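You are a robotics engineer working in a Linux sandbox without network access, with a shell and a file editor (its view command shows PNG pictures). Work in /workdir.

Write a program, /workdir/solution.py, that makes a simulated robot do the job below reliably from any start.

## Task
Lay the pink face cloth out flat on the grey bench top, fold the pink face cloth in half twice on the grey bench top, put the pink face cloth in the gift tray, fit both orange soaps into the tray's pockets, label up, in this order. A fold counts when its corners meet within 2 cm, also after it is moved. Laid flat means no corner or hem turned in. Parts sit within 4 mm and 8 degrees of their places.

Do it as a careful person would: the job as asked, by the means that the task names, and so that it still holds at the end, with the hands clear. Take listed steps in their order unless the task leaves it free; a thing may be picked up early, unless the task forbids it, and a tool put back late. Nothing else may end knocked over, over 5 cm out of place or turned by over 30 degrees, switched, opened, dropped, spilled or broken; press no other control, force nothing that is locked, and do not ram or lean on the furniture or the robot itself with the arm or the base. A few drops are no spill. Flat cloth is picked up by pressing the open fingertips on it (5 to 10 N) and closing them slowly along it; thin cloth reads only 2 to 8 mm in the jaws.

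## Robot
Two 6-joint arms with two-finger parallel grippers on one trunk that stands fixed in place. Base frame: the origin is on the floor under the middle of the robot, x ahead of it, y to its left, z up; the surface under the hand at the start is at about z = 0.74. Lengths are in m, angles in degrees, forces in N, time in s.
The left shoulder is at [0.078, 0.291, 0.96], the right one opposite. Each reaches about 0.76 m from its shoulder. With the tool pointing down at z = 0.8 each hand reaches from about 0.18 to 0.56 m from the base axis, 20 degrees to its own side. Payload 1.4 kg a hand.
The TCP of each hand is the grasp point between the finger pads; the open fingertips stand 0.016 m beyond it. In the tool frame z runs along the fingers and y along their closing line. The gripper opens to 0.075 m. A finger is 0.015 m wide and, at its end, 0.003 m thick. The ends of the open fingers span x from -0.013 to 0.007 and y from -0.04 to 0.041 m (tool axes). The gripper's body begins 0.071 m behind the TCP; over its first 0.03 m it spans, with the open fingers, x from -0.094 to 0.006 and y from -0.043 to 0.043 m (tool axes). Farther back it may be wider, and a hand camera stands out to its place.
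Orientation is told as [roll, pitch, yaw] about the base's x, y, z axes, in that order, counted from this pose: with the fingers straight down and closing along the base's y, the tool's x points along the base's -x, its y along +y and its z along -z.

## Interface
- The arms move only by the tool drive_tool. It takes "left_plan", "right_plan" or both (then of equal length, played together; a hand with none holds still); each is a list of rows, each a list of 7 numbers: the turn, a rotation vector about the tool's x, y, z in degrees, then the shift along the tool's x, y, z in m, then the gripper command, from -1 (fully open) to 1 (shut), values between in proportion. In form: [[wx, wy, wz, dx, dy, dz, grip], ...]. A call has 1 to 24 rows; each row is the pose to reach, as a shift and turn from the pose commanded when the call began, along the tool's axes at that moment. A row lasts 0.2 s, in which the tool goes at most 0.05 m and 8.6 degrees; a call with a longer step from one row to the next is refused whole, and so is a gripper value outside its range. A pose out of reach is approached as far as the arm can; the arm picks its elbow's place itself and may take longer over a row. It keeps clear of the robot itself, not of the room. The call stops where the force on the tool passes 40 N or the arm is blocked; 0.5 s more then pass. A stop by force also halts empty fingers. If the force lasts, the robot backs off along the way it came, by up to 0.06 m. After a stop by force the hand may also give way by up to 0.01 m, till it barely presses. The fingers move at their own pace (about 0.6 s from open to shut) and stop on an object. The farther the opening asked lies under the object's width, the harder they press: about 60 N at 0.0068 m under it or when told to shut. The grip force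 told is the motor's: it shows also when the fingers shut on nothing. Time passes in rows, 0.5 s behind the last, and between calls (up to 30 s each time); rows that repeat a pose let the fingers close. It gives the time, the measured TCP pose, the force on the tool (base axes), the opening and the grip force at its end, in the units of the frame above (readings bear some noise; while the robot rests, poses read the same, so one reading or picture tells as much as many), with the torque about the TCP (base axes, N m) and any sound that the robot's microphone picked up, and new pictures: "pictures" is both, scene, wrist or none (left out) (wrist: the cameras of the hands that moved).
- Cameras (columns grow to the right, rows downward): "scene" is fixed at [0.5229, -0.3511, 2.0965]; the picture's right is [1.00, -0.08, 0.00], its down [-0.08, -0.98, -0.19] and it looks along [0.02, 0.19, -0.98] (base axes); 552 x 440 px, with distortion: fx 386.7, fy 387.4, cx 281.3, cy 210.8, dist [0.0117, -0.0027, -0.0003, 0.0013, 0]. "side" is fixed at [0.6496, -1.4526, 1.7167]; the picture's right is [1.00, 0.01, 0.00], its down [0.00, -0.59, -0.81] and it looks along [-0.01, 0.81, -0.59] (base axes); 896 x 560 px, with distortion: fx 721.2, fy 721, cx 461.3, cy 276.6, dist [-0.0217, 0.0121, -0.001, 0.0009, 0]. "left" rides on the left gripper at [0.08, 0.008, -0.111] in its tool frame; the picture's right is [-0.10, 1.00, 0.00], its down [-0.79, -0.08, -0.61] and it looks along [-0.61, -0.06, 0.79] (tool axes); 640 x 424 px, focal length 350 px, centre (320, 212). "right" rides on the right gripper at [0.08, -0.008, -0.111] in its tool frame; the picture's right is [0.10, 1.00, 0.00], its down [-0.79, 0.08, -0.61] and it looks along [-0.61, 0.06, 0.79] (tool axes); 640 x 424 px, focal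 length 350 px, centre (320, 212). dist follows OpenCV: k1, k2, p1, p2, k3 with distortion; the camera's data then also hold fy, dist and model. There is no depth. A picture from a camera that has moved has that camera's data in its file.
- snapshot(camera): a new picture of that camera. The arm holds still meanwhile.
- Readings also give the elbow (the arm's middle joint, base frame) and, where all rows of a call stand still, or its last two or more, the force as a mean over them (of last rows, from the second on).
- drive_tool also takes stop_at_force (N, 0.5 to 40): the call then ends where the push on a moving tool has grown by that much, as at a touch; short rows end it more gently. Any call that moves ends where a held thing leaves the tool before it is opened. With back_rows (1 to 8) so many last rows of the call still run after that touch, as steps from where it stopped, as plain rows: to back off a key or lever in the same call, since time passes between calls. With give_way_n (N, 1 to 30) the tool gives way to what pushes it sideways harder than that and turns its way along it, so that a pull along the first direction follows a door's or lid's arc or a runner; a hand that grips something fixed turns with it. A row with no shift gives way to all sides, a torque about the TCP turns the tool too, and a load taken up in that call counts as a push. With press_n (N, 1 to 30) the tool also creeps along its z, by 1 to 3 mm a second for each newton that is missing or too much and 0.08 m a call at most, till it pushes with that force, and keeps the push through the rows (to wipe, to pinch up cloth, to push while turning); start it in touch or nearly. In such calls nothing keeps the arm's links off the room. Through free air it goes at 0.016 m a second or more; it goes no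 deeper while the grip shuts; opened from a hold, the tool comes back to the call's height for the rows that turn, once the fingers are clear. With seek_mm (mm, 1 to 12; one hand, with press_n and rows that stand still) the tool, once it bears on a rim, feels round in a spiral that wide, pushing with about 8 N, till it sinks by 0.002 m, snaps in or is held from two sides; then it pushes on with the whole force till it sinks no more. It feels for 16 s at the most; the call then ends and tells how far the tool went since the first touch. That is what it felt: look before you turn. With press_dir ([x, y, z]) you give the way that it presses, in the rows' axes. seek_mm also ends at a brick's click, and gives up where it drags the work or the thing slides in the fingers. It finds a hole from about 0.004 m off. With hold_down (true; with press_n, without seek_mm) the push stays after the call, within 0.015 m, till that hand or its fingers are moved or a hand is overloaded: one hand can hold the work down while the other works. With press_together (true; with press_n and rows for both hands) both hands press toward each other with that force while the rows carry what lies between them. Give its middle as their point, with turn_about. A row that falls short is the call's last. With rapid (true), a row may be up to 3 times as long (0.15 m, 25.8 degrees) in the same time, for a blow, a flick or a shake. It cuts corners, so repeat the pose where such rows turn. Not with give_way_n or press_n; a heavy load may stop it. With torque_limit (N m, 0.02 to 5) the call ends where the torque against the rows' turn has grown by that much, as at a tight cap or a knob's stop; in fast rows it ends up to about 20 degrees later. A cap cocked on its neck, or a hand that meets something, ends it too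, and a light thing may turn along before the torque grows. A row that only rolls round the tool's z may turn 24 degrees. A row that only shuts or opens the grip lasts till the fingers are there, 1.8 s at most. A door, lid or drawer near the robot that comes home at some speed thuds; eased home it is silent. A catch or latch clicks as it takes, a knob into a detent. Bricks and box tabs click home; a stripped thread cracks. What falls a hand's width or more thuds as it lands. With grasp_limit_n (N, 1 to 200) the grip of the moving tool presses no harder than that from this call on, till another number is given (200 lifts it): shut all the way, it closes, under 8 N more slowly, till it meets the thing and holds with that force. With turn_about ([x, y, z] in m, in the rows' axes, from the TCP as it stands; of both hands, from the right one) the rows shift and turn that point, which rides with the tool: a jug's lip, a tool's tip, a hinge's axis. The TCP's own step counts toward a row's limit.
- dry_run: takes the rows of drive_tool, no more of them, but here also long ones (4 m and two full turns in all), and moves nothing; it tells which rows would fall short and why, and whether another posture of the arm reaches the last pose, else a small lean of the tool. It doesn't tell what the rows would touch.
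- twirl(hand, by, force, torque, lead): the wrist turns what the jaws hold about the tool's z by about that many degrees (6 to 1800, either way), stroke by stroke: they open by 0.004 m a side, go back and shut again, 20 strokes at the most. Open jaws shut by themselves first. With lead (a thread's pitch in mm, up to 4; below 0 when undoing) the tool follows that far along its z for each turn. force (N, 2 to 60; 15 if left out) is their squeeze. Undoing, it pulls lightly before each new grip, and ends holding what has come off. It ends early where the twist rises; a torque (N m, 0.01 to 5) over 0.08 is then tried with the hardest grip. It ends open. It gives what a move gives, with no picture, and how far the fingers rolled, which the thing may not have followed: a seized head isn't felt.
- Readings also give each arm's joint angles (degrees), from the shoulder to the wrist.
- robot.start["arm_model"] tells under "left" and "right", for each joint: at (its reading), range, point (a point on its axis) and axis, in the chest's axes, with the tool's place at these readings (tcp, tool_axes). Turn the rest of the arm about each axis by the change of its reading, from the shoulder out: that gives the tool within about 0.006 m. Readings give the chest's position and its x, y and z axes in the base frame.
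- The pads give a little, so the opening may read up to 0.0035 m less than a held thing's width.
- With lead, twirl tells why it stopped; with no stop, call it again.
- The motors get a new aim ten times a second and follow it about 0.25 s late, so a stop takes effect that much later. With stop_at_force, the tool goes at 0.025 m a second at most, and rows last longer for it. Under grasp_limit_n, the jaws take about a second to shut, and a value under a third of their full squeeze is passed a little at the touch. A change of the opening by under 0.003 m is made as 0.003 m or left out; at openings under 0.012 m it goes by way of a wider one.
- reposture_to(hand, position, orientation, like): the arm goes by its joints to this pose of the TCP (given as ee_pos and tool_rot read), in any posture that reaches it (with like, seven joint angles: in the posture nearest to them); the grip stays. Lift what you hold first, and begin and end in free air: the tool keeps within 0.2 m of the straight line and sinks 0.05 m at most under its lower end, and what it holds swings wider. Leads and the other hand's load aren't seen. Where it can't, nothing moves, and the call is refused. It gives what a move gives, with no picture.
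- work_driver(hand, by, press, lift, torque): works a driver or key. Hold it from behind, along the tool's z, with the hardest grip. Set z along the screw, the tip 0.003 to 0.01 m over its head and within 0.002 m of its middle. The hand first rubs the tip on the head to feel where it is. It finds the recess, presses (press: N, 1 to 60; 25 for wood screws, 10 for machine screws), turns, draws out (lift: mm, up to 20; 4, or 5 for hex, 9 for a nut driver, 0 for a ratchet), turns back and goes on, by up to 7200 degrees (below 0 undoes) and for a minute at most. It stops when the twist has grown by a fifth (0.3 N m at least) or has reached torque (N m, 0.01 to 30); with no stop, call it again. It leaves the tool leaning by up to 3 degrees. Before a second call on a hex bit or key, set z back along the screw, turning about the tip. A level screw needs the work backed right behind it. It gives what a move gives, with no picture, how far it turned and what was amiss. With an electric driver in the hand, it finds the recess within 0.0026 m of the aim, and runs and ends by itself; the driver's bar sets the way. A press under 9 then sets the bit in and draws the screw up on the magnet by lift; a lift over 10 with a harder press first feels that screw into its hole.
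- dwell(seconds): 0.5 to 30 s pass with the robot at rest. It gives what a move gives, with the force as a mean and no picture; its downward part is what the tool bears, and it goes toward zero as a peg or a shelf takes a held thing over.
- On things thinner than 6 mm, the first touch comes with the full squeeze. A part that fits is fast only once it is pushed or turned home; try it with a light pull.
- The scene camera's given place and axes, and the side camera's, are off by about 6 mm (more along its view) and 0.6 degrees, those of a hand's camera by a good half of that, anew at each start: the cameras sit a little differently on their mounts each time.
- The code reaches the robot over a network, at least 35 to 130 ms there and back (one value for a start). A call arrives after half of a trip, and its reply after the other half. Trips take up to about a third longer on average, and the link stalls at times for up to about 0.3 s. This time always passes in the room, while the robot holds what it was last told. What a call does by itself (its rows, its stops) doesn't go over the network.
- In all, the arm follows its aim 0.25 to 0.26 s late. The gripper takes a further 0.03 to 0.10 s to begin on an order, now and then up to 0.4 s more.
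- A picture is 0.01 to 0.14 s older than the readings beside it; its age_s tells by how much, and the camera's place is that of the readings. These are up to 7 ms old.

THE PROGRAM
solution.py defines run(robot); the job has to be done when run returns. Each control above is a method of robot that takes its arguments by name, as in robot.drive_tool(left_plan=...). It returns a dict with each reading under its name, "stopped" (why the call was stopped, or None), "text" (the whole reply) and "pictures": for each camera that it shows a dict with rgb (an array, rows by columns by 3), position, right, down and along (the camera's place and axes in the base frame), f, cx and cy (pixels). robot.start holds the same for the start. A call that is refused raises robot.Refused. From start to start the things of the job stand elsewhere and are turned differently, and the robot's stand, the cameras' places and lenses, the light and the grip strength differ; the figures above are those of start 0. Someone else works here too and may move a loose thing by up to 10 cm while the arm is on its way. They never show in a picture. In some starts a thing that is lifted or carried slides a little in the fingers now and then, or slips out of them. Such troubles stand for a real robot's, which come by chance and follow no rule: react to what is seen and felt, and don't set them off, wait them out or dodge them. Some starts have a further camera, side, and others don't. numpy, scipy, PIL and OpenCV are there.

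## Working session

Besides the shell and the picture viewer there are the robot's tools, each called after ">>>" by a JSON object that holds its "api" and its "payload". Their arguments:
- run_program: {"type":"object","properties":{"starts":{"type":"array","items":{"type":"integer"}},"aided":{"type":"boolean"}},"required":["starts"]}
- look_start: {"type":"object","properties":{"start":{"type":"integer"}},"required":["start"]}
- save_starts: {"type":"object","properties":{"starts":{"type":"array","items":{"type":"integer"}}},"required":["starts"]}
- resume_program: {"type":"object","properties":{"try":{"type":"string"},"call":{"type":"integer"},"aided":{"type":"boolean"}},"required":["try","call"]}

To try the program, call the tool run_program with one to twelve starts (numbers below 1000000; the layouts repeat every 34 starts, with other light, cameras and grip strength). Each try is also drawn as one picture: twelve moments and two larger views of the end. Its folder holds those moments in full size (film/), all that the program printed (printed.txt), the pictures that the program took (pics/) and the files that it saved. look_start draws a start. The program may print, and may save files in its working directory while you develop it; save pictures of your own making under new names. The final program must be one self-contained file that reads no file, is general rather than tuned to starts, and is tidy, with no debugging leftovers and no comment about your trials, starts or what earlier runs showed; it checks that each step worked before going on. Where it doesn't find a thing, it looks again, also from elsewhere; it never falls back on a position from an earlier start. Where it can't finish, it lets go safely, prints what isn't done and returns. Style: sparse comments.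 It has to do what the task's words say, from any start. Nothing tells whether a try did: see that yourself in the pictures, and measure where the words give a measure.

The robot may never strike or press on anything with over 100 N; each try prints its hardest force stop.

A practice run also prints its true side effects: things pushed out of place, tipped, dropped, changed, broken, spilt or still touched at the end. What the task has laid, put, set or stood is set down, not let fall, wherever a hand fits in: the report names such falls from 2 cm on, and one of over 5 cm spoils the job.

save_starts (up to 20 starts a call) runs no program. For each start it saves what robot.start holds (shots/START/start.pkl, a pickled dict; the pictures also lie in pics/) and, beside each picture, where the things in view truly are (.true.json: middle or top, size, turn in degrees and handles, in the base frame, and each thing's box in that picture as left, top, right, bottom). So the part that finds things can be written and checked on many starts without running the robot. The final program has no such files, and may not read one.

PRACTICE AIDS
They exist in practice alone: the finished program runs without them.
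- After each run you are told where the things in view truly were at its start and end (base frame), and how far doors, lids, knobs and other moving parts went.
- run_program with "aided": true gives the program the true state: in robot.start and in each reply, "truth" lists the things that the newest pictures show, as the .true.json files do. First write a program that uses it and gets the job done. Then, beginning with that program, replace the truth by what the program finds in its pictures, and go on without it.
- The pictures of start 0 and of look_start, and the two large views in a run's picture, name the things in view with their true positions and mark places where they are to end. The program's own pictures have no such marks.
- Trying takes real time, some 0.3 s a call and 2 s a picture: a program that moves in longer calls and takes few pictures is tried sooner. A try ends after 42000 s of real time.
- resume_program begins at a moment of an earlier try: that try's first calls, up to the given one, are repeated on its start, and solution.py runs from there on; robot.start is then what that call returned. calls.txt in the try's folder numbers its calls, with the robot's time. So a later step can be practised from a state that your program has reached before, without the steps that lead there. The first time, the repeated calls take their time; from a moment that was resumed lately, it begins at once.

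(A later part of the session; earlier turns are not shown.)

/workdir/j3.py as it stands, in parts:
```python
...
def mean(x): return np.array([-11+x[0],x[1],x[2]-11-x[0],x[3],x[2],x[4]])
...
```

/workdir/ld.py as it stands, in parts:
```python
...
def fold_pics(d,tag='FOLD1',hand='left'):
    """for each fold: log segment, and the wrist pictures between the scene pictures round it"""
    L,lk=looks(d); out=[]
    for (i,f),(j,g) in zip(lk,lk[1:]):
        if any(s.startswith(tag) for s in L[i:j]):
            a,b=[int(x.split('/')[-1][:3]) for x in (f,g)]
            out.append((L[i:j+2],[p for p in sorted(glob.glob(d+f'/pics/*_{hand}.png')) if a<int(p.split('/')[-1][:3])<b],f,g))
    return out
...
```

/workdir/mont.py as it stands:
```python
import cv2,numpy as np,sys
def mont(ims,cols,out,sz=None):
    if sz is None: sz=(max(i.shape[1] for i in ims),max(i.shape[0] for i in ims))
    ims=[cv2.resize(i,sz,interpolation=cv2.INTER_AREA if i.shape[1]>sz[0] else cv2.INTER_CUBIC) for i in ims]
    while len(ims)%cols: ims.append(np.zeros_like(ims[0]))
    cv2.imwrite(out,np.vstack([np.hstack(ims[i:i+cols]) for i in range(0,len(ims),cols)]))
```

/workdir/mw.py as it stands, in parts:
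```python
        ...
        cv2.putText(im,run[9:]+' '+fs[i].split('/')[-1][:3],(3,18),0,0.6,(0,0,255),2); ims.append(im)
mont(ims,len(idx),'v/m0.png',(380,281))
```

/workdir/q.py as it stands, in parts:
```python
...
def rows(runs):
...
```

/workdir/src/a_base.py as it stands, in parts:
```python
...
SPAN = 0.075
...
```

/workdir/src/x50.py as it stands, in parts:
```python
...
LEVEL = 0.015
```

```bash
cd /workdir; python3 - <<'E'
from ld import *
for d in ['061_start728','062_start693','063_start686','075_start784','077_start822','077_start839']:
    for L,ps,f,g in fold_pics('runs/'+d,'FOLD2'):
        print(d,[p.split('/')[-1][:3] for p in ps],g.split('/')[-1])
        print('\n'.join(l[:150] for l in L if l.startswith(('ST','PH','  pinch','  gauge','  SPAN','  LEVEL','  carry','NOTE'))))
E
cat src/z_dev.py
```

```text
061_start728 ['105', '110', '112', '115', '117', '121', '124', '130'] 142_scene.png
ST fold1 B-A[-1, -17] C-D[4, -21] z [3, 12, 16, 3] A [455, 17] D [454, 278] top 25 t=116
  gauge l in=-2.4 side=-1.9 level=6.7
  LEVEL l layers=2 bench=-1.5 step=4.3 trim=-2.9
  pinch   t=144 l p=[0.386 0.25  0.756] e=[-6.1  3.6  4.1] rot=[-19.   1.  -1.] F=[-1.  2. 14.] w=0.0055 ff=57.4
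  carry   t=145 l p=[0.388 0.242 0.772] e=[-4.1 -0.1 -4.4] rot=[-19.   0.  -1.] F=[-1.  1. -4.] w=0.0055 ff=57.9
NOTE thin 0.0055
  carry   t=146 l p=[0.39  0.241 0.789] e=[-2.  -7.8 -3. ] rot=[-3.  0. -2.] F=[ 1.  0. -5.] w=0.0055 ff=57.7
  carry   t=148 l p=[0.387 0.274 0.797] e=[-4.9 -1.5 -4.5] rot=[ 0.  2. -2.] F=[ 1. -1. -5.] w=0.0601 ff=0.1
ST fold2 B-A[-17, 0] C-D[-16, -9] z [3, 12, 14, 3] A [47, -452] D [310, -431] top 23 t=152
061_start728 ['144', '147', '149', '153', '155', '158', '164', '173', '176', '179'] 192_scene.png
ST fold2 B-A[-17, 0] C-D[-16, -9] z [3, 12, 14, 3] A [47, -452] D [310, -431] top 23 t=152
  gauge l in=-1.2 side=-0.4 level=6.8
  LEVEL l layers=2 bench=-1.4 step=4.3 trim=-2.9
  pinch   t=176 l p=[0.401 0.265 0.755] e=[-1.   7.2  3.1] rot=[-18.  -0.  -0.] F=[-1.  3. 14.] w=0.0077 ff=30.6
  carry   t=177 l p=[0.399 0.255 0.771] e=[-3.5  1.9 -4.9] rot=[-19.   0.  -1.] F=[-1.  1. -4.] w=0.0066 ff=23.2
  carry   t=179 l p=[0.404 0.161 0.845] e=[-1.8 -1.5 -2.1] rot=[-1.  0. -2.] F=[-8.  4. -0.] w=0.0066 ff=23.6
  carry   t=181 l p=[0.407 0.116 0.852] e=[-1.2  0.5  0.1] rot=[-0.  1. -1.] F=[-9.  4. -0.] w=0.0066 ff=23.3
  carry   t=183 l p=[0.407 0.084 0.824] e=[-0.1  0.2 -2. ] rot=[-0.  0. -1.] F=[-9.  6.  0.] w=0.0066 ff=23.1
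  SPAN [np.float64(134.3)] 0
  carry   t=185 l p=[0.408 0.075 0.807] e=[-0.2  0.9 -1.6] rot=[-0.  0. -1.] F=[-9.  6.  0.] w=0.0066 ff=23.1
  SPAN [np.float64(133.6)] 0
  carry   t=188 l p=[0.406 0.064 0.777] e=[-2.2  2.4  1.4] rot=[-0.  1. -1.] F=[-8.  6.  3.] w=0.0066 ff=23.0
  carry   t=189 l p=[0.406 0.064 0.774] e=[-2.1  2.3  5.3] rot=[ 0.  1. -1.] F=[-0.  1.  5.] w=0.0066 ff=22.8
  carry   t=191 l p=[0.405 0.048 0.779] e=[-2.6  3.1  3.2] rot=[-18.   0.  -1.] F=[-8.  5.  3.] w=0.0524 ff=0.2
  carry   t=193 l p=[0.407 0.046 0.818] e=[-0.9  1.1 -4.9] rot=[-18.  -0.  -1.] F=[-0.  1. -4.] w=0.0524 ff=0.0
ST fold2 B[-16, 2] C[-10, 0] D[16, 1] max=32 z [3, 6, 19, 21] A [42, -458] top 41 t=198
062_start693 ['145', '148', '150', '155', '157', '162', '168', '177', '180', '184'] 197_scene.png
ST fold1 B-A[1, -11] C-D[2, -18] z [3, 8, 18, 3] A [482, 39] D [467, 298] top 28 t=182
  gauge l in=1.1 side=0.5 level=7.6
  LEVEL l layers=2 bench=-0.3 step=5.2 trim=-1.9
  pinch   t=210 l p=[0.41  0.278 0.758] e=[-0.1 10.3  4.9] rot=[-18.  -0.   7.] F=[-2.  4. 14.] w=0.0076 ff=28.8
  carry   t=211 l p=[0.41  0.264 0.773] e=[-0.7  0.8 -4.4] rot=[-20.   0.   6.] F=[-2.  1. -4.] w=0.0063 ff=22.4
  carry   t=213 l p=[0.421 0.174 0.851] e=[ 1.7 -3.9  2.4] rot=[-1. -0.  6.] F=[-10.   4.  -1.] w=0.0063 ff=23.0
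  carry   t=214 l p=[0.421 0.134 0.854] e=[-1.2 -2.3  0.2] rot=[-1.  0.  6.] F=[-10.   4.  -1.] w=0.0063 ff=23.1
  carry   t=217 l p=[0.423 0.097 0.829] e=[-0.7 -2.   0.9] rot=[-1.  0.  6.] F=[-9.  5. -0.] w=0.0063 ff=22.4
  SPAN [np.float64(131.4)] 0
  carry   t=219 l p=[0.424 0.09  0.812] e=[-0.7 -1.8  1.1] rot=[-1.  0.  6.] F=[-9.  5.  1.] w=0.0063 ff=22.3
  SPAN [np.float64(130.2)] 0
  carry   t=222 l p=[0.428 0.084 0.782] e=[2.2 1.5 4.2] rot=[ 0. -0.  6.] F=[-3.  3.  3.] w=0.0065 ff=22.7
  carry   t=224 l p=[0.428 0.084 0.777] e=[2.3 1.1 5.8] rot=[-0. -1.  6.] F=[-1.  2.  4.] w=0.0065 ff=23.1
  carry   t=226 l p=[0.427 0.067 0.783] e=[-0.6  1.5  4.7] rot=[-18.   0.   6.] F=[-8.  4.  3.] w=0.0525 ff=0.1
  carry   t=228 l p=[0.427 0.066 0.821] e=[-0.3  0.3 -4.3] rot=[-18.   0.   6.] F=[-1.  2. -3.] w=0.0525 ff=0.1
ST fold2 B[-12, -2] C[-19, 9] D[15, 4] max=34 z [3, 7, 15, 22] A [1, -483] top 40 t=233
063_start686 ['140', '144', '146', '151', '153', '156', '162', '170', '174', '179'] 192_scene.png
ST fold1 B-A[7, -5] C-D[7, -13] z [3, 12, 15, 3] A [483, 35] D [469, 295] top 23 t=184
  gauge l in=4.8 side=0.2 level=6.7
  LEVEL l layers=2 bench=0.5 step=4.2 trim=-3.0
  pinch   t=212 l p=[0.416 0.276 0.76 ] e=[0.  8.6 5.3] rot=[-17.  -0.   4.] F=[ 1.  4. 16.] w=0.0073 ff=27.6
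  carry   t=213 l p=[0.418 0.265 0.775] e=[ 0.7  2.1 -3.1] rot=[-18.  -1.   3.] F=[-1.  1. -3.] w=0.0066 ff=22.6
  carry   t=215 l p=[0.427 0.183 0.848] e=[ 0.2 -0.3 -1.3] rot=[-1.  0.  2.] F=[-9.  3. -0.] w=0.0064 ff=22.6
  carry   t=217 l p=[0.43  0.149 0.854] e=[-1.7 -1.  -0.1] rot=[-1.  0.  3.] F=[-10.   4.  -1.] w=0.0064 ff=22.6
  carry   t=219 l p=[0.433 0.117 0.826] e=[-1.3 -1.  -1.8] rot=[-1.  1.  3.] F=[-10.   4.  -1.] w=0.0064 ff=22.6
  SPAN [np.float64(133.6)] 0
  carry   t=221 l p=[0.434 0.107 0.81 ] e=[-1.5 -1.7 -0.7] rot=[-1.  1.  3.] F=[-10.   5.   0.] w=0.0064 ff=22.5
  SPAN [np.float64(132.4)] 0
  carry   t=226 l p=[0.437 0.097 0.781] e=[ 0.8 -0.7  3.5] rot=[-0. -0.  3.] F=[-8.  4.  2.] w=0.0066 ff=23.0
  carry   t=227 l p=[0.438 0.097 0.775] e=[ 1.7 -1.   4.6] rot=[-0. -0.  3.] F=[ 2. -1.  3.] w=0.0066 ff=22.2
  carry   t=230 l p=[0.437 0.083 0.78 ] e=[0.4 2.  2.5] rot=[-17.  -1.   3.] F=[-10.   4.   2.] w=0.0524 ff=0.2
  carry   t=231 l p=[0.439 0.082 0.823] e=[ 2.   0.8 -1.5] rot=[-17.  -1.   3.] F=[-1.  1. -4.] w=0.0524 ff=0.1
ST fold2 B[-7, -7] C[-10, 0] D[15, 3] max=25 z [3, 7, 17, 22] A [31, -484] top 43 t=237
075_start784 ['118', '124', '126', '129', '131', '137', '142', '151', '154', '157'] 171_scene.png
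ST fold1 B-A[-1, -16] C-D[8, -15] z [3, 14, 15, 3] A [464, 20] D [461, 280] top 25 t=148
  gauge l in=-0.0 side=-3.1 level=6.9
  LEVEL l layers=2 bench=-2.2 step=4.6 trim=-2.6
  pinch   t=176 l p=[0.41  0.26  0.755] e=[-0.8 10.7  3.7] rot=[-18.   0.   1.] F=[-3.  4. 16.] w=0.0074 ff=17.1
  carry   t=177 l p=[0.41  0.247 0.773] e=[-0.3  2.9 -1.9] rot=[-19.   0.   0.] F=[-0.  1. -4.] w=0.0068 ff=12.5
  carry   t=179 l p=[0.411 0.158 0.845] e=[ 0.1  1.1 -1.1] rot=[-0.  0. -0.] F=[-8.  4. -0.] w=0.0062 ff=10.5
  carry   t=180 l p=[0.41  0.116 0.851] e=[-0.7  1.8 -0.5] rot=[-0.  0.  0.] F=[-9.  5. -0.] w=0.0062 ff=10.3
  carry   t=183 l p=[0.411 0.066 0.824] e=[-0.   1.9 -1.8] rot=[0. 1. 0.] F=[-9.  6.  1.] w=0.0062 ff=10.8
  SPAN [np.float64(135.2)] 0
  carry   t=185 l p=[0.411 0.053 0.807] e=[-0.2 -0.3 -1.1] rot=[0. 1. 0.] F=[-10.   7.   0.] w=0.0062 ff=10.2
  SPAN [np.float64(132.8)] 0
  carry   t=187 l p=[0.411 0.04  0.777] e=[ 0.3 -0.1  1.6] rot=[0. 0. 0.] F=[-9.  7.  3.] w=0.0062 ff=10.8
  carry   t=188 l p=[0.412 0.039 0.772] e=[ 1.5 -1.4  3.9] rot=[-0.  0.  0.] F=[ 2. -2.  5.] w=0.0065 ff=10.6
  carry   t=191 l p=[0.411 0.026 0.779] e=[-0.   2.5  3.7] rot=[-17.   1.   0.] F=[-8.  6.  3.] w=0.0518 ff=0.2
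  carry   t=192 l p=[0.413 0.023 0.821] e=[ 1.7 -0.1 -1. ] rot=[-18.   0.   0.] F=[-0.  2. -4.] w=0.0515 ff=0.0
ST fold2 B[-13, -1] C[-13, 5] D[14, 4] max=27 z [3, 7, 18, 29] A [34, -463] top 44 t=198
077_start822 ['123', '129', '131', '135', '137', '141', '146', '155', '158', '164'] 177_scene.png
ST fold1 B-A[5, -10] C-D[-2, -14] z [3, 13, 17, 4] A [465, -11] D [442, 252] top 27 t=147
  gauge l in=2.5 side=-3.3 level=6.9
  LEVEL l layers=2 bench=1.0 step=4.4 trim=-2.8
  pinch   t=177 l p=[0.386 0.24  0.759] e=[-0.9  8.3  4.2] rot=[-18.  -1.   3.] F=[ 1.  3. 16.] w=0.007 ff=25.2
  carry   t=178 l p=[0.39  0.229 0.779] e=[3.6 2.1 0.3] rot=[-18.  -1.   3.] F=[ 0.  1. -3.] w=0.0062 ff=22.2
  carry   t=180 l p=[0.399 0.137 0.853] e=[ 1.4 -2.5  3.1] rot=[-1. -0.  2.] F=[-8.  4. -0.] w=0.0062 ff=21.5
  carry   t=182 l p=[0.405 0.093 0.858] e=[-0.3 -2.4  3.3] rot=[-1. -0.  2.] F=[-10.   5.  -0.] w=0.0062 ff=21.8
  carry   t=184 l p=[0.41  0.073 0.831] e=[ 3.2 -4.1  2. ] rot=[-1. -1.  2.] F=[-10.   6.   1.] w=0.0062 ff=21.4
  SPAN [np.float64(135.6)] 0
  carry   t=187 l p=[0.412 0.061 0.814] e=[ 3.6 -4.   2.2] rot=[-1. -1.  2.] F=[-8.  6.  0.] w=0.0062 ff=21.6
  SPAN [np.float64(134.7)] 0
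  carry   t=192 l p=[0.413 0.05  0.783] e=[ 2.7 -1.2  4.8] rot=[-0. -1.  2.] F=[-8.  6.  1.] w=0.0062 ff=22.0
  carry   t=193 l p=[0.415 0.048 0.778] e=[ 4.9 -2.9  6.9] rot=[-1. -1.  3.] F=[-1.  2.  4.] w=0.0062 ff=21.6
  carry   t=195 l p=[0.409 0.035 0.781] e=[-1.7  0.9  3. ] rot=[-17.  -1.   2.] F=[-8.  5.  2.] w=0.0524 ff=0.5
  carry   t=197 l p=[0.409 0.036 0.821] e=[-1.9  1.8 -4.7] rot=[-17.  -0.   3.] F=[-1.  1. -4.] w=0.0524 ff=0.1
ST fold2 B[-10, -4] C[-11, -3] D[5, -6] max=16 z [3, 7, 19, 24] A [-3, -454] top 41 t=203
077_start839 ['123', '128', '130', '133', '135', '139', '144', '153', '156', '162'] 175_scene.png
ST fold1 B-A[-1, -10] C-D[-1, -11] z [3, 21, 17, 3] A [493, 37] D [460, 292] top 23 t=146
  gauge l in=2.9 side=-2.1 level=6.4
  LEVEL l layers=2 bench=-0.8 step=3.9 trim=-3.3
  pinch   t=172 l p=[0.401 0.266 0.757] e=[-2.5  7.4  3.9] rot=[-17.   0.   9.] F=[-3.  4. 14.] w=0.008 ff=28.8
  carry   t=174 l p=[0.401 0.254 0.774] e=[-3.5  0.4 -2.4] rot=[-18.   1.   8.] F=[-1.  0. -4.] w=0.0066 ff=22.2
  carry   t=176 l p=[0.419 0.166 0.849] e=[-1.2 -5.2  0.9] rot=[-1.  0.  8.] F=[-8.  4. -1.] w=0.0063 ff=21.5
  carry   t=177 l p=[0.425 0.13  0.853] e=[-3.6 -3.   0.6] rot=[-0.  1.  8.] F=[-10.   5.  -0.] w=0.0063 ff=21.4
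  carry   t=180 l p=[0.431 0.095 0.827] e=[-2.9 -3.2  0.5] rot=[-0.  0.  8.] F=[-9.  4.  0.] w=0.0063 ff=21.2
  SPAN [np.float64(135.5)] 0
  carry   t=182 l p=[0.433 0.084 0.808] e=[-3.8 -3.  -0.9] rot=[-0.  0.  8.] F=[-9.  6.  1.] w=0.0063 ff=21.5
  SPAN [np.float64(134.1)] 0
  carry   t=187 l p=[0.439 0.072 0.778] e=[ 0.1 -1.1  2.3] rot=[ 0. -0.  8.] F=[-9.  5.  1.] w=0.0066 ff=21.9
  carry   t=188 l p=[0.439 0.071 0.775] e=[ 0.7 -1.8  5.7] rot=[ 0. -0.  8.] F=[0. 0. 4.] w=0.0066 ff=21.8
  carry   t=190 l p=[0.441 0.059 0.779] e=[-0.1  2.6  2.8] rot=[-17.   0.   8.] F=[-9.  6.  3.] w=0.0522 ff=0.1
  carry   t=192 l p=[0.443 0.056 0.822] e=[ 1.5  0.  -1.5] rot=[-17.  -0.   8.] F=[-0.  0. -3.] w=0.0522 ff=0.0
ST fold2 B[-8, -1] C[-5, -2] D[8, 3] max=16 z [3, 10, 24, 23] A [-23, -498] top 42 t=198
import time, traceback
np.set_printoptions(precision=3, suppress=True, linewidth=220)
LOG = open('log.txt', 'w'); T0 = time.time(); TRUTH = {}; NOW = [0]; VAR = {}
def log(*a): print(*a, file=LOG, flush=True)
def dev_reply(r):
    NOW[0] = r.get('time_s', NOW[0])
    soaps = []
    for t in r.get('truth') or []:
        TRUTH[t['name']] = t
        if 'guest soap' in t['name']: soaps.append(t)
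    if soaps: TRUTH['soaps'] = soaps
    extra = [l for l in r['text'].split('\n') if l.startswith(('stopped', 'left hand', 'right hand', 'sound', 'heard'))]
    if extra: log('  |', str(extra)[:230])
def dev_show(rig, hands, tag):
    for h in ([hands] if isinstance(hands, str) else hands):
        p, R = rig.pose(h); L = rig.reply
        log(f"  {tag:7s} t={L['time_s']:.0f} {h[0]} p={p} e={((p - rig.arms[h].goal[0]) * 1000).round(1)} rot={np.round(L[h + '_tool_rot'])} F={np.round(L.get(h + '_mean force', L[h + '_wrist_force']))} w={L[h + '_width']} ff={L[h + '_finger_force']}")
def dev_side(rig):
    try: dev_reply(rig.robot.snapshot(camera='side'))
    except Exception: pass
def dev_outline(o):
    c = TRUTH.get('pink face cloth'); s = ''
    if c:
        oc = np.array(c['own_corners']); s = f"open={c['lies_open']} top={c['top_z']} oc={oc.round(3).tolist()}"
    log(f"LOOK t={NOW[0]:.0f}/{time.time() - T0:.0f} area={o.area / CLOTH ** 2:.2f} angles={[round(k.angle) for k in o.corners]} {s}")
def dev_gaps(tag, u, v):
    c = TRUTH.get('pink face cloth')
    if not c: return
    oc = np.array(c['own_corners']); B = np.array([u, v])
    log('GAPS', tag, ' '.join(f"{i}-{j}:{((B @ (oc[i, :2] - oc[j, :2])) * 1000).round().astype(int).tolist()}" for i, j in ((1, 0), (2, 3), (0, 3), (1, 2))), 'z', ((oc[:, 2] - BENCH) * 1000).round().astype(int).tolist(), 'max', round(1000 * max(norm(a[:2] - b[:2]) for a in oc for b in oc)))
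def which(robot):
    k = np.array(robot.start['pictures']['scene']['position'])
    return min(KEYS, key=lambda i: np.linalg.norm(KEYS[i] - k))

def dev_pose(pose): return f"{(pose[0] * 1000).round(1)} {Rot.from_matrix(pose[1]).as_euler('xyz', degrees=True).round(1)}".replace('  ', ' ')
def dev_misfit():
    t = TRUTH.get('wooden gift tray')
    if not t: return ''
    tray = level_pose(t['centre'], 0.772, t['yaw'])
    fits = [(misfit(level_pose(s['centre'], s['centre'][2], s['yaw']), tray, k), s['tilt']) for s in TRUTH.get('soaps', []) for k in (0, 1)]
    return ' '.join(f"true {(f[0][0] * 1000).round(1)} {f[0][1]:.0f} {f[1]}" for f in fits if norm(f[0][0][:2]) < 0.04) + f" tray {t['centre'][:2]} {t['yaw']}"

def dev_resync(rig):
    for h in HANDS:
        R = tool(55 * SIGN[h]); p = over((0.21, 0.53 * SIGN[h]), 0.17, R)
        rig.reply = rig.robot.reposture_to(hand=h, position=p.tolist(), orientation=Rot.from_matrix(R @ DOWN).as_euler('xyz', degrees=True).tolist())
        rig.arms[h].sent = rig.arms[h].goal = (p, R)
def true_pairs(u, v):
    """fold 1: {hand: top - bottom}"""
    oc = np.array(TRUTH['pink face cloth']['own_corners']); k = np.argsort(-oc[:, :2] @ v); out = {}
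    for h, pair in zip(HANDS, (k[:2], k[2:])):
        b, t = pair[np.argsort(oc[pair, 2])]; out[h] = (t, b)
    return out
def dev_state(tag, u, v):
    c = TRUTH['pink face cloth']; oc = np.array(c['own_corners']); B = np.array([u, v]); P = VAR.get('pairs')
    if not P: return
    r = lambda a: np.round(np.asarray(a) * 1000).astype(int).tolist()
    A, Bq, C, D = P['right'][1], P['right'][0], P['left'][0], P['left'][1]
    d = lambda i, j: r(B @ (oc[i, :2] - oc[j, :2]))
    far = norm(oc[A, :2] - oc[D, :2]) > 0.15
    log('ST', tag, f"B-A{d(Bq, A)} C-D{d(C, D)}" if far else f"B{d(Bq, A)} C{d(C, A)} D{d(D, A)} max={round(1000 * max(norm(a[:2] - b[:2]) for a in oc for b in oc))}",
        'z', r(oc[[A, Bq, C, D], 2] - BENCH), 'A', r(B @ oc[A, :2]), *(['D', r(B @ oc[D, :2])] if far else []), 'top', r(c['top_z'] - BENCH), f't={NOW[0]:.0f}')
    SHOTS.append((NOW[0], tag, oc[[A, Bq, C, D]].tolist())); __import__('json').dump(SHOTS, open('shots.json', 'w'))
SHOTS = []
dev_gaps = dev_state
def dev_track(tag, job, u, v):
    """own corners (ordered as at the flat look) and fingertips, in u, v"""
    oc = np.array(TRUTH['pink face cloth']['own_corners'])[VAR['order']]; B = np.array([u, v])
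    r = lambda a: np.round(np.asarray(a) * 1000).astype(int).tolist()
    f = lambda p: r(np.r_[B @ p[:2], p[2] - BENCH])
    log('TR', tag, 'L tip', f(tips(*job.rig.pose('left'))), 'C', f(oc[0]), 'D', f(oc[3]), 'sh', r(B @ job.shift['left']), '| R tip', f(tips(*job.rig.pose('right'))), 'B', f(oc[1]), 'A', f(oc[2]), 'sh', r(B @ job.shift['right']), 'top', r(TRUTH['pink face cloth']['top_z'] - BENCH))
def dev_order(quad):
    oc = np.array(TRUTH['pink face cloth']['own_corners'])[:, :2]
    VAR['order'] = k = [int(np.argmin(np.linalg.norm((oc - oc.mean(0)) - (q - quad.mean(0)), axis=1))) for q in quad]
    VAR['pairs'] = dict(left=(k[0], k[3]), right=(k[1], k[2]))
def dev_bite(job, spots, u, v):
    job.rig.stay(HANDS, pictures='wrist'); dev_reply(job.rig.robot.snapshot(camera='scene')); dev_track('pinch', job, u, v)
    oc = np.array(TRUTH['pink face cloth']['own_corners'])[VAR['order']]
    log('BITE', *[f"{h[0]} gauged {(s.at - s.mark) @ u * 1000:.0f} true {265 - (oc[j, :2] - oc[i, :2]) @ u * 1000:.0f}" for (h, s), (i, j) in zip(spots.items(), ((0, 3), (1, 2)))])
def dev_view(job, tag, hand, xy, way):
    P = VAR['pairs']; oc = np.array(TRUTH['pink face cloth']['own_corners'])[[P['right'][1], P['right'][0], P['left'][0], P['left'][1]]]
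    rig = job.rig; pic = dict(rig.reply['pictures'][hand]); pic['rgb'] = np.asarray(pic['rgb'], np.uint8)
    __import__('pickle').dump(dict(pic=pic, pose=rig.pose(hand), hand=hand, xy=xy + job.shift[hand], way=way, oc=oc, mounts=rig.arms[hand].mounts, floor=job.floor[hand]), open(f'view_{tag}_{NOW[0]:.0f}.pkl', 'wb'))
    log('  view', tag, hand)

def dev_tray(job, o):
    w = job.spine; c = points_of(job.tray, BED)[:2]; rel = (o.points - c) @ np.array([w, left_of(w)]).T
    log('BED along', (rel[:, 0].min() * 1000).round(), (rel[:, 0].max() * 1000).round(), 'across', (rel[:, 1].min() * 1000).round(), (rel[:, 1].max() * 1000).round(), 'area', round(o.area / CLOTH ** 2, 3), 'overhang', round(job.overhang(o.points), 3), 'tray', job.tray[0][:2].round(3))
def quiet(f):
    def g(*a, **k):
        try: return f(*a, **k)
        except (KeyError, TypeError): return None
    return g
dev_state, dev_track, dev_order, dev_misfit = map(quiet, (dev_state, dev_track, dev_order, dev_misfit))
def dev_crease(job, quad, u, v, turns):
    if not VAR.get('crease'): return
    rig, keep, out = job.rig, dict(job.shift), []
    for corner, s, R in ((quad[1], 1, turns[1]), (quad[0], -1, turns[0])):
        spot = Spot(corner + s * 0.04 * v + 0.035 * u, corner + s * 0.035 * v, R)
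        above = lambda z: job.paths({'left': [spot.stop(0.053, z)]})
        rig.travel({'left': above(0.07)['left'][0][:2]}, 0.053, then=above(0.035), hold=1)
        rig.settle(['left'], 0.003, 2); rig.stay(['left'], pictures='wrist')
        c = job.sight('left', quad, spot.mark, 0.03, z=0.011)
        out += [np.array([u, v]) @ (job.shift['left'] - keep['left']) * 1000 if c is not None else None]
        job.shift = dict(keep); rig.rise(['left'], 0.07)
    log('CREASE', out)

def dev_phase(job, tag, layers):
    if VAR.get('phase') and layers == 1 and 'uv' in VAR:
        job.rig.stay(HANDS, pictures='wrist'); dev_track(tag, job, *VAR['uv']); dev_show(job.rig, HANDS, tag)
```

```bash
cd /workdir; python3 - <<'E'
from ld import *
from mont import mont
ims=[]
for d in ['061_start728','062_start693','063_start686','075_start784','077_start839']:
    L,ps,f,g=fold_pics('runs/'+d,'FOLD2')[-1]
    n=int(g.split('/')[-1][:3])
    rs=[p for p in sorted(glob.glob(f'runs/{d}/pics/*_right.png')) if int(p.split('/')[-1][:3])>n]
    for p in [ps[-4],ps[-1],rs[1],rs[2]]:
        im=cv2.imread(p)[::-1,::-1].copy(); cv2.putText(im,d[9:]+' '+p.split('/')[-1][:-4],(3,24),0,0.8,(0,0,255),2); ims.append(im)
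mont(ims,4,'v/m0.png',(480,318))
E
```

```text
(no output)
```

View /workdir/v/m0.png

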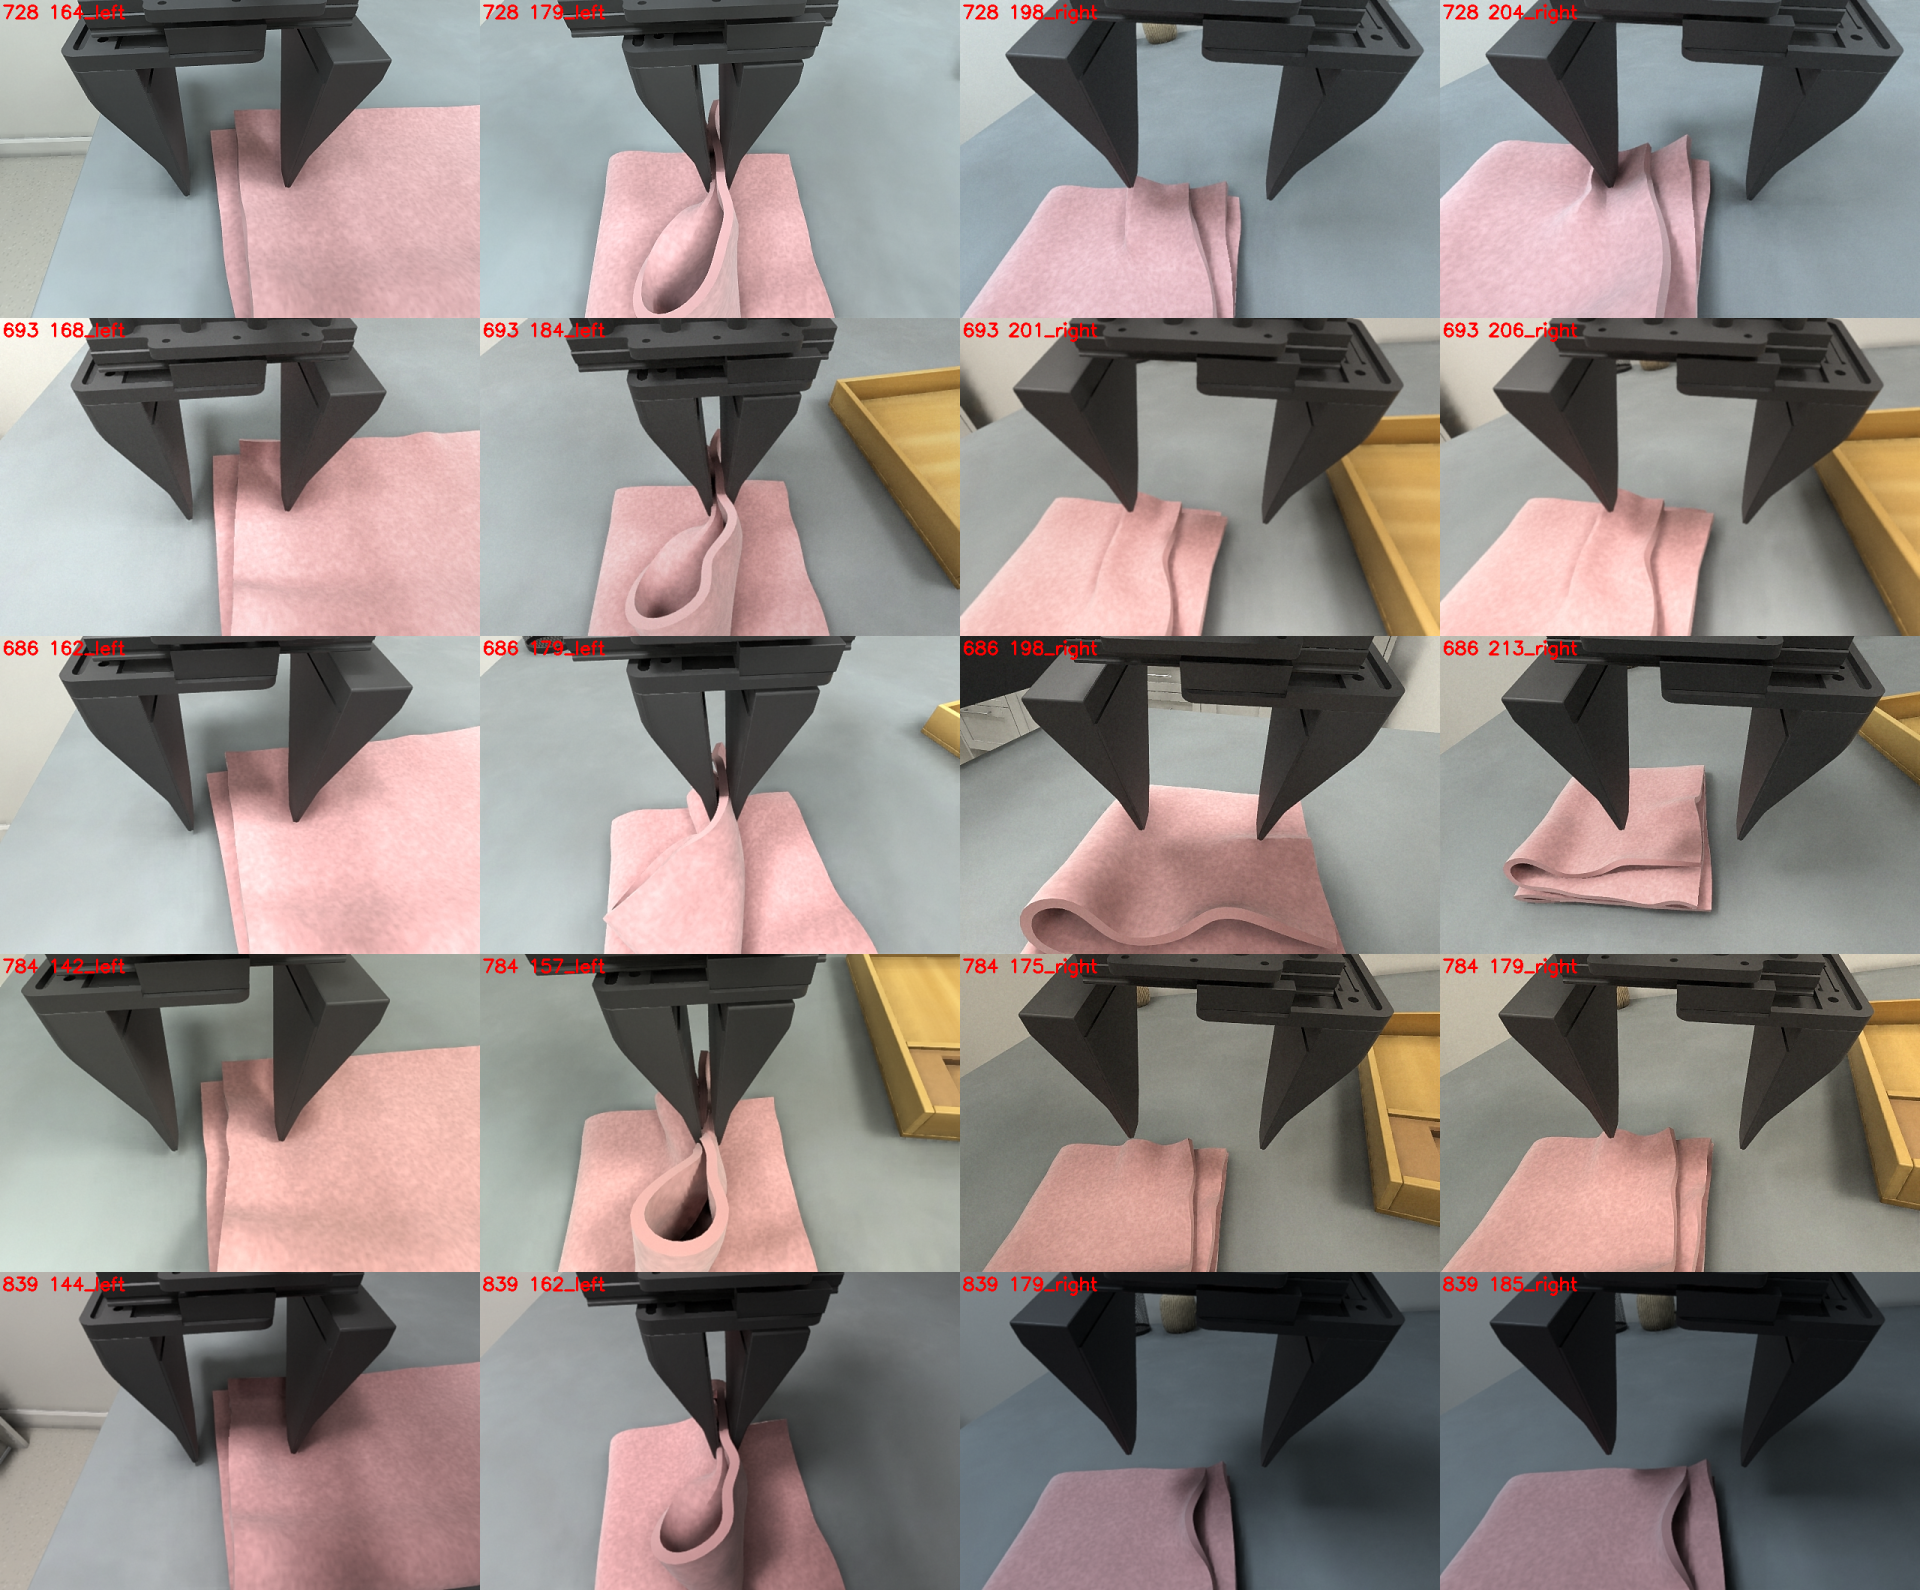

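```bash
cd /workdir; python3 - <<'E'
from q import rows,f
import numpy as np,collections
R=[c for r in ['056','057','058','060','061','062','063','068','074','075','077'] for c in rows([r]) if 'fold2' in c]
tot=lambda v:(v[4]-v[2])-v[0]
T=np.array([tot(c['fold2']) for c in R]); print(np.sort(T).astype(int)); print(T.mean(),T.std())
w=np.array([-c['f1'][1]+c['f1'][3] for c in R]); print('corr with f1 width',np.corrcoef(T,w)[0,1],w.mean(),w.std())
S=[c for c in R if 'stow' in c and c['name'][:3] in('075','077','074','068')]
print([(int(tot(c['fold2'])),int(tot(c['stow']))) for c in sorted(S,key=lambda c:tot(c['fold2']))])
E
grep -n "def \|stroke" src/x4[0-9].py src/x3[0-9].py src/x2[0-9].py | grep -i "stroke\|tamp\|smooth" | head
```

```text
[14 16 16 17 17 17 17 17 18 18 18 18 18 18 18 18 18 19 19 19 19 19 19 19
 19 19 20 20 20 20 20 20 20 20 20 20 20 21 21 21 21 21 21 21 21 21 21 22
 22 22 22 22 22 22 22 22 22 22 22 22 22 22 23 23 23 23 23 23 23 23 23 24
 24 24 24 24 24 24 24 24 24 24 24 24 25 25 25 25 25 25 25 25 25 25 25 25
 25 25 25 26 26 26 26 26 26 26 26 26 26 26 26 27 27 28 28 29 29 29 30 30
 30 30 31 33 33 34 36 40 42 46]
23.4 4.93121922823586
corr with f1 width 0.2299303411687534 -2.423076923076923 3.7924325147190454
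[(14, 17), (16, 13), (17, 27), (18, 18), (18, 31), (18, 20), (19, 22), (19, 26), (19, 26), (19, 20), (19, 26), (19, 8), (20, 12), (20, 18), (20, 23), (21, 24), (21, 25), (21, 25), (21, 24), (22, 24), (22, 18), (22, 27), (22, 28), (23, 18), (23, 20), (23, 29), (23, 22), (24, 21), (24, 27), (24, 24), (24, 32), (24, 24), (25, 22), (25, 30), (25, 27), (25, 30), (26, 17), (26, 32), (26, 31), (26, 30), (26, 26), (26, 31), (26, 26), (27, 25), (27, 26), (28, 25), (31, 24), (40, 45)]
src/x41.py:1:def tamp(self):
src/x46.py:3:    def stroke(x, y, dx, dy, z, w=0.0):
src/x46.py:7:    stroke(0.03, -0.035, -0.06, 0, 0.024)
src/x46.py:8:    stroke(0.03, -0.035, -0.06, 0, 0.018)
src/x46.py:9:    stroke(0.03, -0.035, -0.06, 0, 0.018)
src/x46.py:10:    stroke(0.0, -0.035, -0.03, 0, 0.012)
src/x46.py:11:    stroke(-0.03, -0.035, 0.04, 0, 0.018)
```

```bash
cd /workdir; cat src/x46.py src/x41.py; grep -l "def stroke" runs/*/solution.py | head -20; for d in $(grep -l "def stroke" runs/*/solution.py | xargs -n1 dirname); do echo $d; grep "^ST" $d/log.txt | cut -c1-100 | tail -8; done | head -80
```

```text
def ACTIONS(L):
    go, shot, rig = L['go'], L['shot'], L['rig']
    def stroke(x, y, dx, dy, z, w=0.0):
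        go((x, y, 0.06), w=w, step=0.02); go((x, y, z), w=w, hold=1); shot(f'on{z*1000:.0f}')
        go((x + dx, y + dy, z), w=w, hold=1, step=0.008); shot(f'slid{dx*1000:.0f},{dy*1000:.0f}')
        go((x + dx, y + dy, 0.06), w=w, step=0.012); shot('up')
    stroke(0.03, -0.035, -0.06, 0, 0.024)
    stroke(0.03, -0.035, -0.06, 0, 0.018)
    stroke(0.03, -0.035, -0.06, 0, 0.018)
    stroke(0.0, -0.035, -0.03, 0, 0.012)
    stroke(-0.03, -0.035, 0.04, 0, 0.018)
def tamp(self):
    rig, hand = self.rig, 'right'
    end, tray = VAR.pop('landed'); w = end.inward; l = left_of(w); c = points_of(tray, BED)[:2]
    dev_state('open', w, l)
    y = (end.at - c) @ l
    log('  landed', ((end.at - c) @ w * 1000).round(), (y * 1000).round())
    def at(x, y): return c + x * w + y * l
    R = turn_of(-math.radians(6) * np.r_[l, 0]) @ end.R
    z0 = self.floor[hand] + BED_LEVEL
    def go(*stops, **o): return self.carry({hand: [(at(x, y), z, 0.0, R) for x, y, z in stops]}, None, o.pop('step', 0.008), **o) if 0 else rig.move(self.paths({hand: [(at(x, y), z, 0.0, R) for x, y, z in stops]}), step=o.pop('step', 0.008), **o)
    x0 = -HALF_BED + 0.017
    go((x0, y, z0 + 0.055), step=0.015, hold=1); rig.settle([hand], 0.002, 2)
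    go((x0, y, z0 + 0.008)); go((x0, y, z0 + 0.001), push=3.0, hold=2, pictures='wrist'); dev_show(rig, [hand], 'bed')
    p, Q = rig.pose(hand); z = tips(p, Q)[2] - BENCH - self.lift[hand]
    log('  bedz', round(1000 * (z - z0), 1)); dev_state('t0', w, l)
    z = min(z, z0 + 0.004) + 0.001
    for L in (0.134, 0.126, 0.118, 0.11):
        x = HALF_BED - L - 0.003
        go((x, y, z), step=0.006, hold=1); rig.settle([hand], 0.002, 1); rig.stay([hand], pictures='wrist'); dev_show(rig, [hand], 'tamp'); dev_state(f'in{L*1000:.0f}', w, l)
        go((x - 0.025, y, z + 0.001), step=0.008, hold=2, pictures='wrist'); dev_state(f'out{L*1000:.0f}', w, l)
    go((x - 0.025, y, z + 0.06), step=0.012)
real_run=run
def run(robot):
    dev_reply(robot.start); VAR['cap']=CAP; VAR['phase']=1
    Soaps.fill=lambda self:None
    put=Cloth.put_in; stow=Cloth.stow
    def stow2(self,*a):
        stow(self,*a)
        if 'landed' in VAR: tamp(self)
    Cloth.stow=stow2
    def put_in(self, outline):
        if not outline.is_folded(0.5,0.5): return outline
        VAR['cap']=CAP+80; put(self, outline); raise TimeoutError
    Cloth.put_in=put_in
    try: real_run(robot)
    except TimeoutError: pass
    except Exception: log('  | EXC',traceback.format_exc()[-600:])
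    log('END',NOW[0],dev_misfit())
CAP=240
runs/022_start4/solution.py
runs/069_start342/solution.py
runs/070_start715/solution.py
runs/022_start4
ST start B[11, 6] C[2, -3] D[-4, 30] max=34 z [3, 10, 20, 32] A [446, -18] top 48 t=139
ST fwd B[12, 5] C[2, -4] D[-2, 29] max=33 z [3, 10, 20, 32] A [448, -28] top 47 t=154
ST fwd2 B[12, 4] C[1, -4] D[-1, 29] max=33 z [3, 10, 20, 32] A [448, -37] top 46 t=162
ST +u B[13, 5] C[2, -3] D[2, 30] max=33 z [3, 10, 20, 32] A [457, -41] top 46 t=169
ST -u B[12, 5] C[2, -3] D[1, 29] max=32 z [3, 10, 20, 32] A [449, -44] top 46 t=177
ST back B[13, 5] C[2, -4] D[2, 30] max=34 z [3, 9, 20, 32] A [451, -36] top 45 t=185
runs/069_start342
ST up B[-34, 0] C[-44, 9] D[-30, 13] max=47 z [8, 8, 20, 21] A [-170, -684] top 41 t=274
ST on16 B[-34, 1] C[-43, 10] D[-28, 14] max=46 z [9, 8, 20, 21] A [-170, -685] top 39 t=278
ST slid-12,0 B[-34, 1] C[-43, 10] D[-28, 14] max=46 z [9, 8, 20, 22] A [-170, -685] top 38 t=281
ST up B[-34, 1] C[-44, 10] D[-31, 13] max=47 z [8, 8, 20, 22] A [-170, -685] top 40 t=283
ST on16 B[-34, 1] C[-44, 9] D[-30, 15] max=47 z [9, 8, 21, 21] A [-170, -685] top 40 t=287
ST slid0,-12 B[-35, 0] C[-45, 6] D[-30, 10] max=46 z [9, 8, 20, 22] A [-169, -688] top 40 t=289
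ST up B[-35, -1] C[-44, 6] D[-30, 10] max=45 z [8, 8, 20, 22] A [-169, -687] top 42 t=291
ST end B[-35, -1] C[-44, 6] D[-30, 10] max=45 z [8, 8, 20, 22] A [-169, -687] top 42 t=298
runs/070_start715
ST up B[-9, -4] C[-12, 0] D[-13, -5] max=14 z [11, 8, 8, 28] A [-493, -361] top 64 t=315
ST on12 B[-8, -4] C[-12, 0] D[-12, -6] max=13 z [11, 8, 8, 29] A [-493, -361] top 62 t=318
ST slid-30,0 B[-8, -3] C[-12, 1] D[-13, -5] max=14 z [11, 8, 7, 30] A [-494, -362] top 69 t=321
ST up B[-8, -3] C[-12, 1] D[-13, -4] max=13 z [11, 8, 8, 32] A [-494, -362] top 71 t=323
ST on18 B[-8, -3] C[-12, 1] D[-13, -4] max=13 z [11, 8, 8, 30] A [-494, -362] top 68 t=326
ST slid40,0 B[-8, -3] C[-12, 1] D[-16, -3] max=16 z [11, 8, 8, 36] A [-494, -362] top 70 t=329
ST up B[-8, -3] C[-12, 1] D[-16, -3] max=16 z [11, 8, 8, 36] A [-494, -362] top 70 t=331
ST end B[-8, -3] C[-12, 1] D[-16, -3] max=16 z [11, 8, 8, 36] A [-494, -362] top 70 t=336
```

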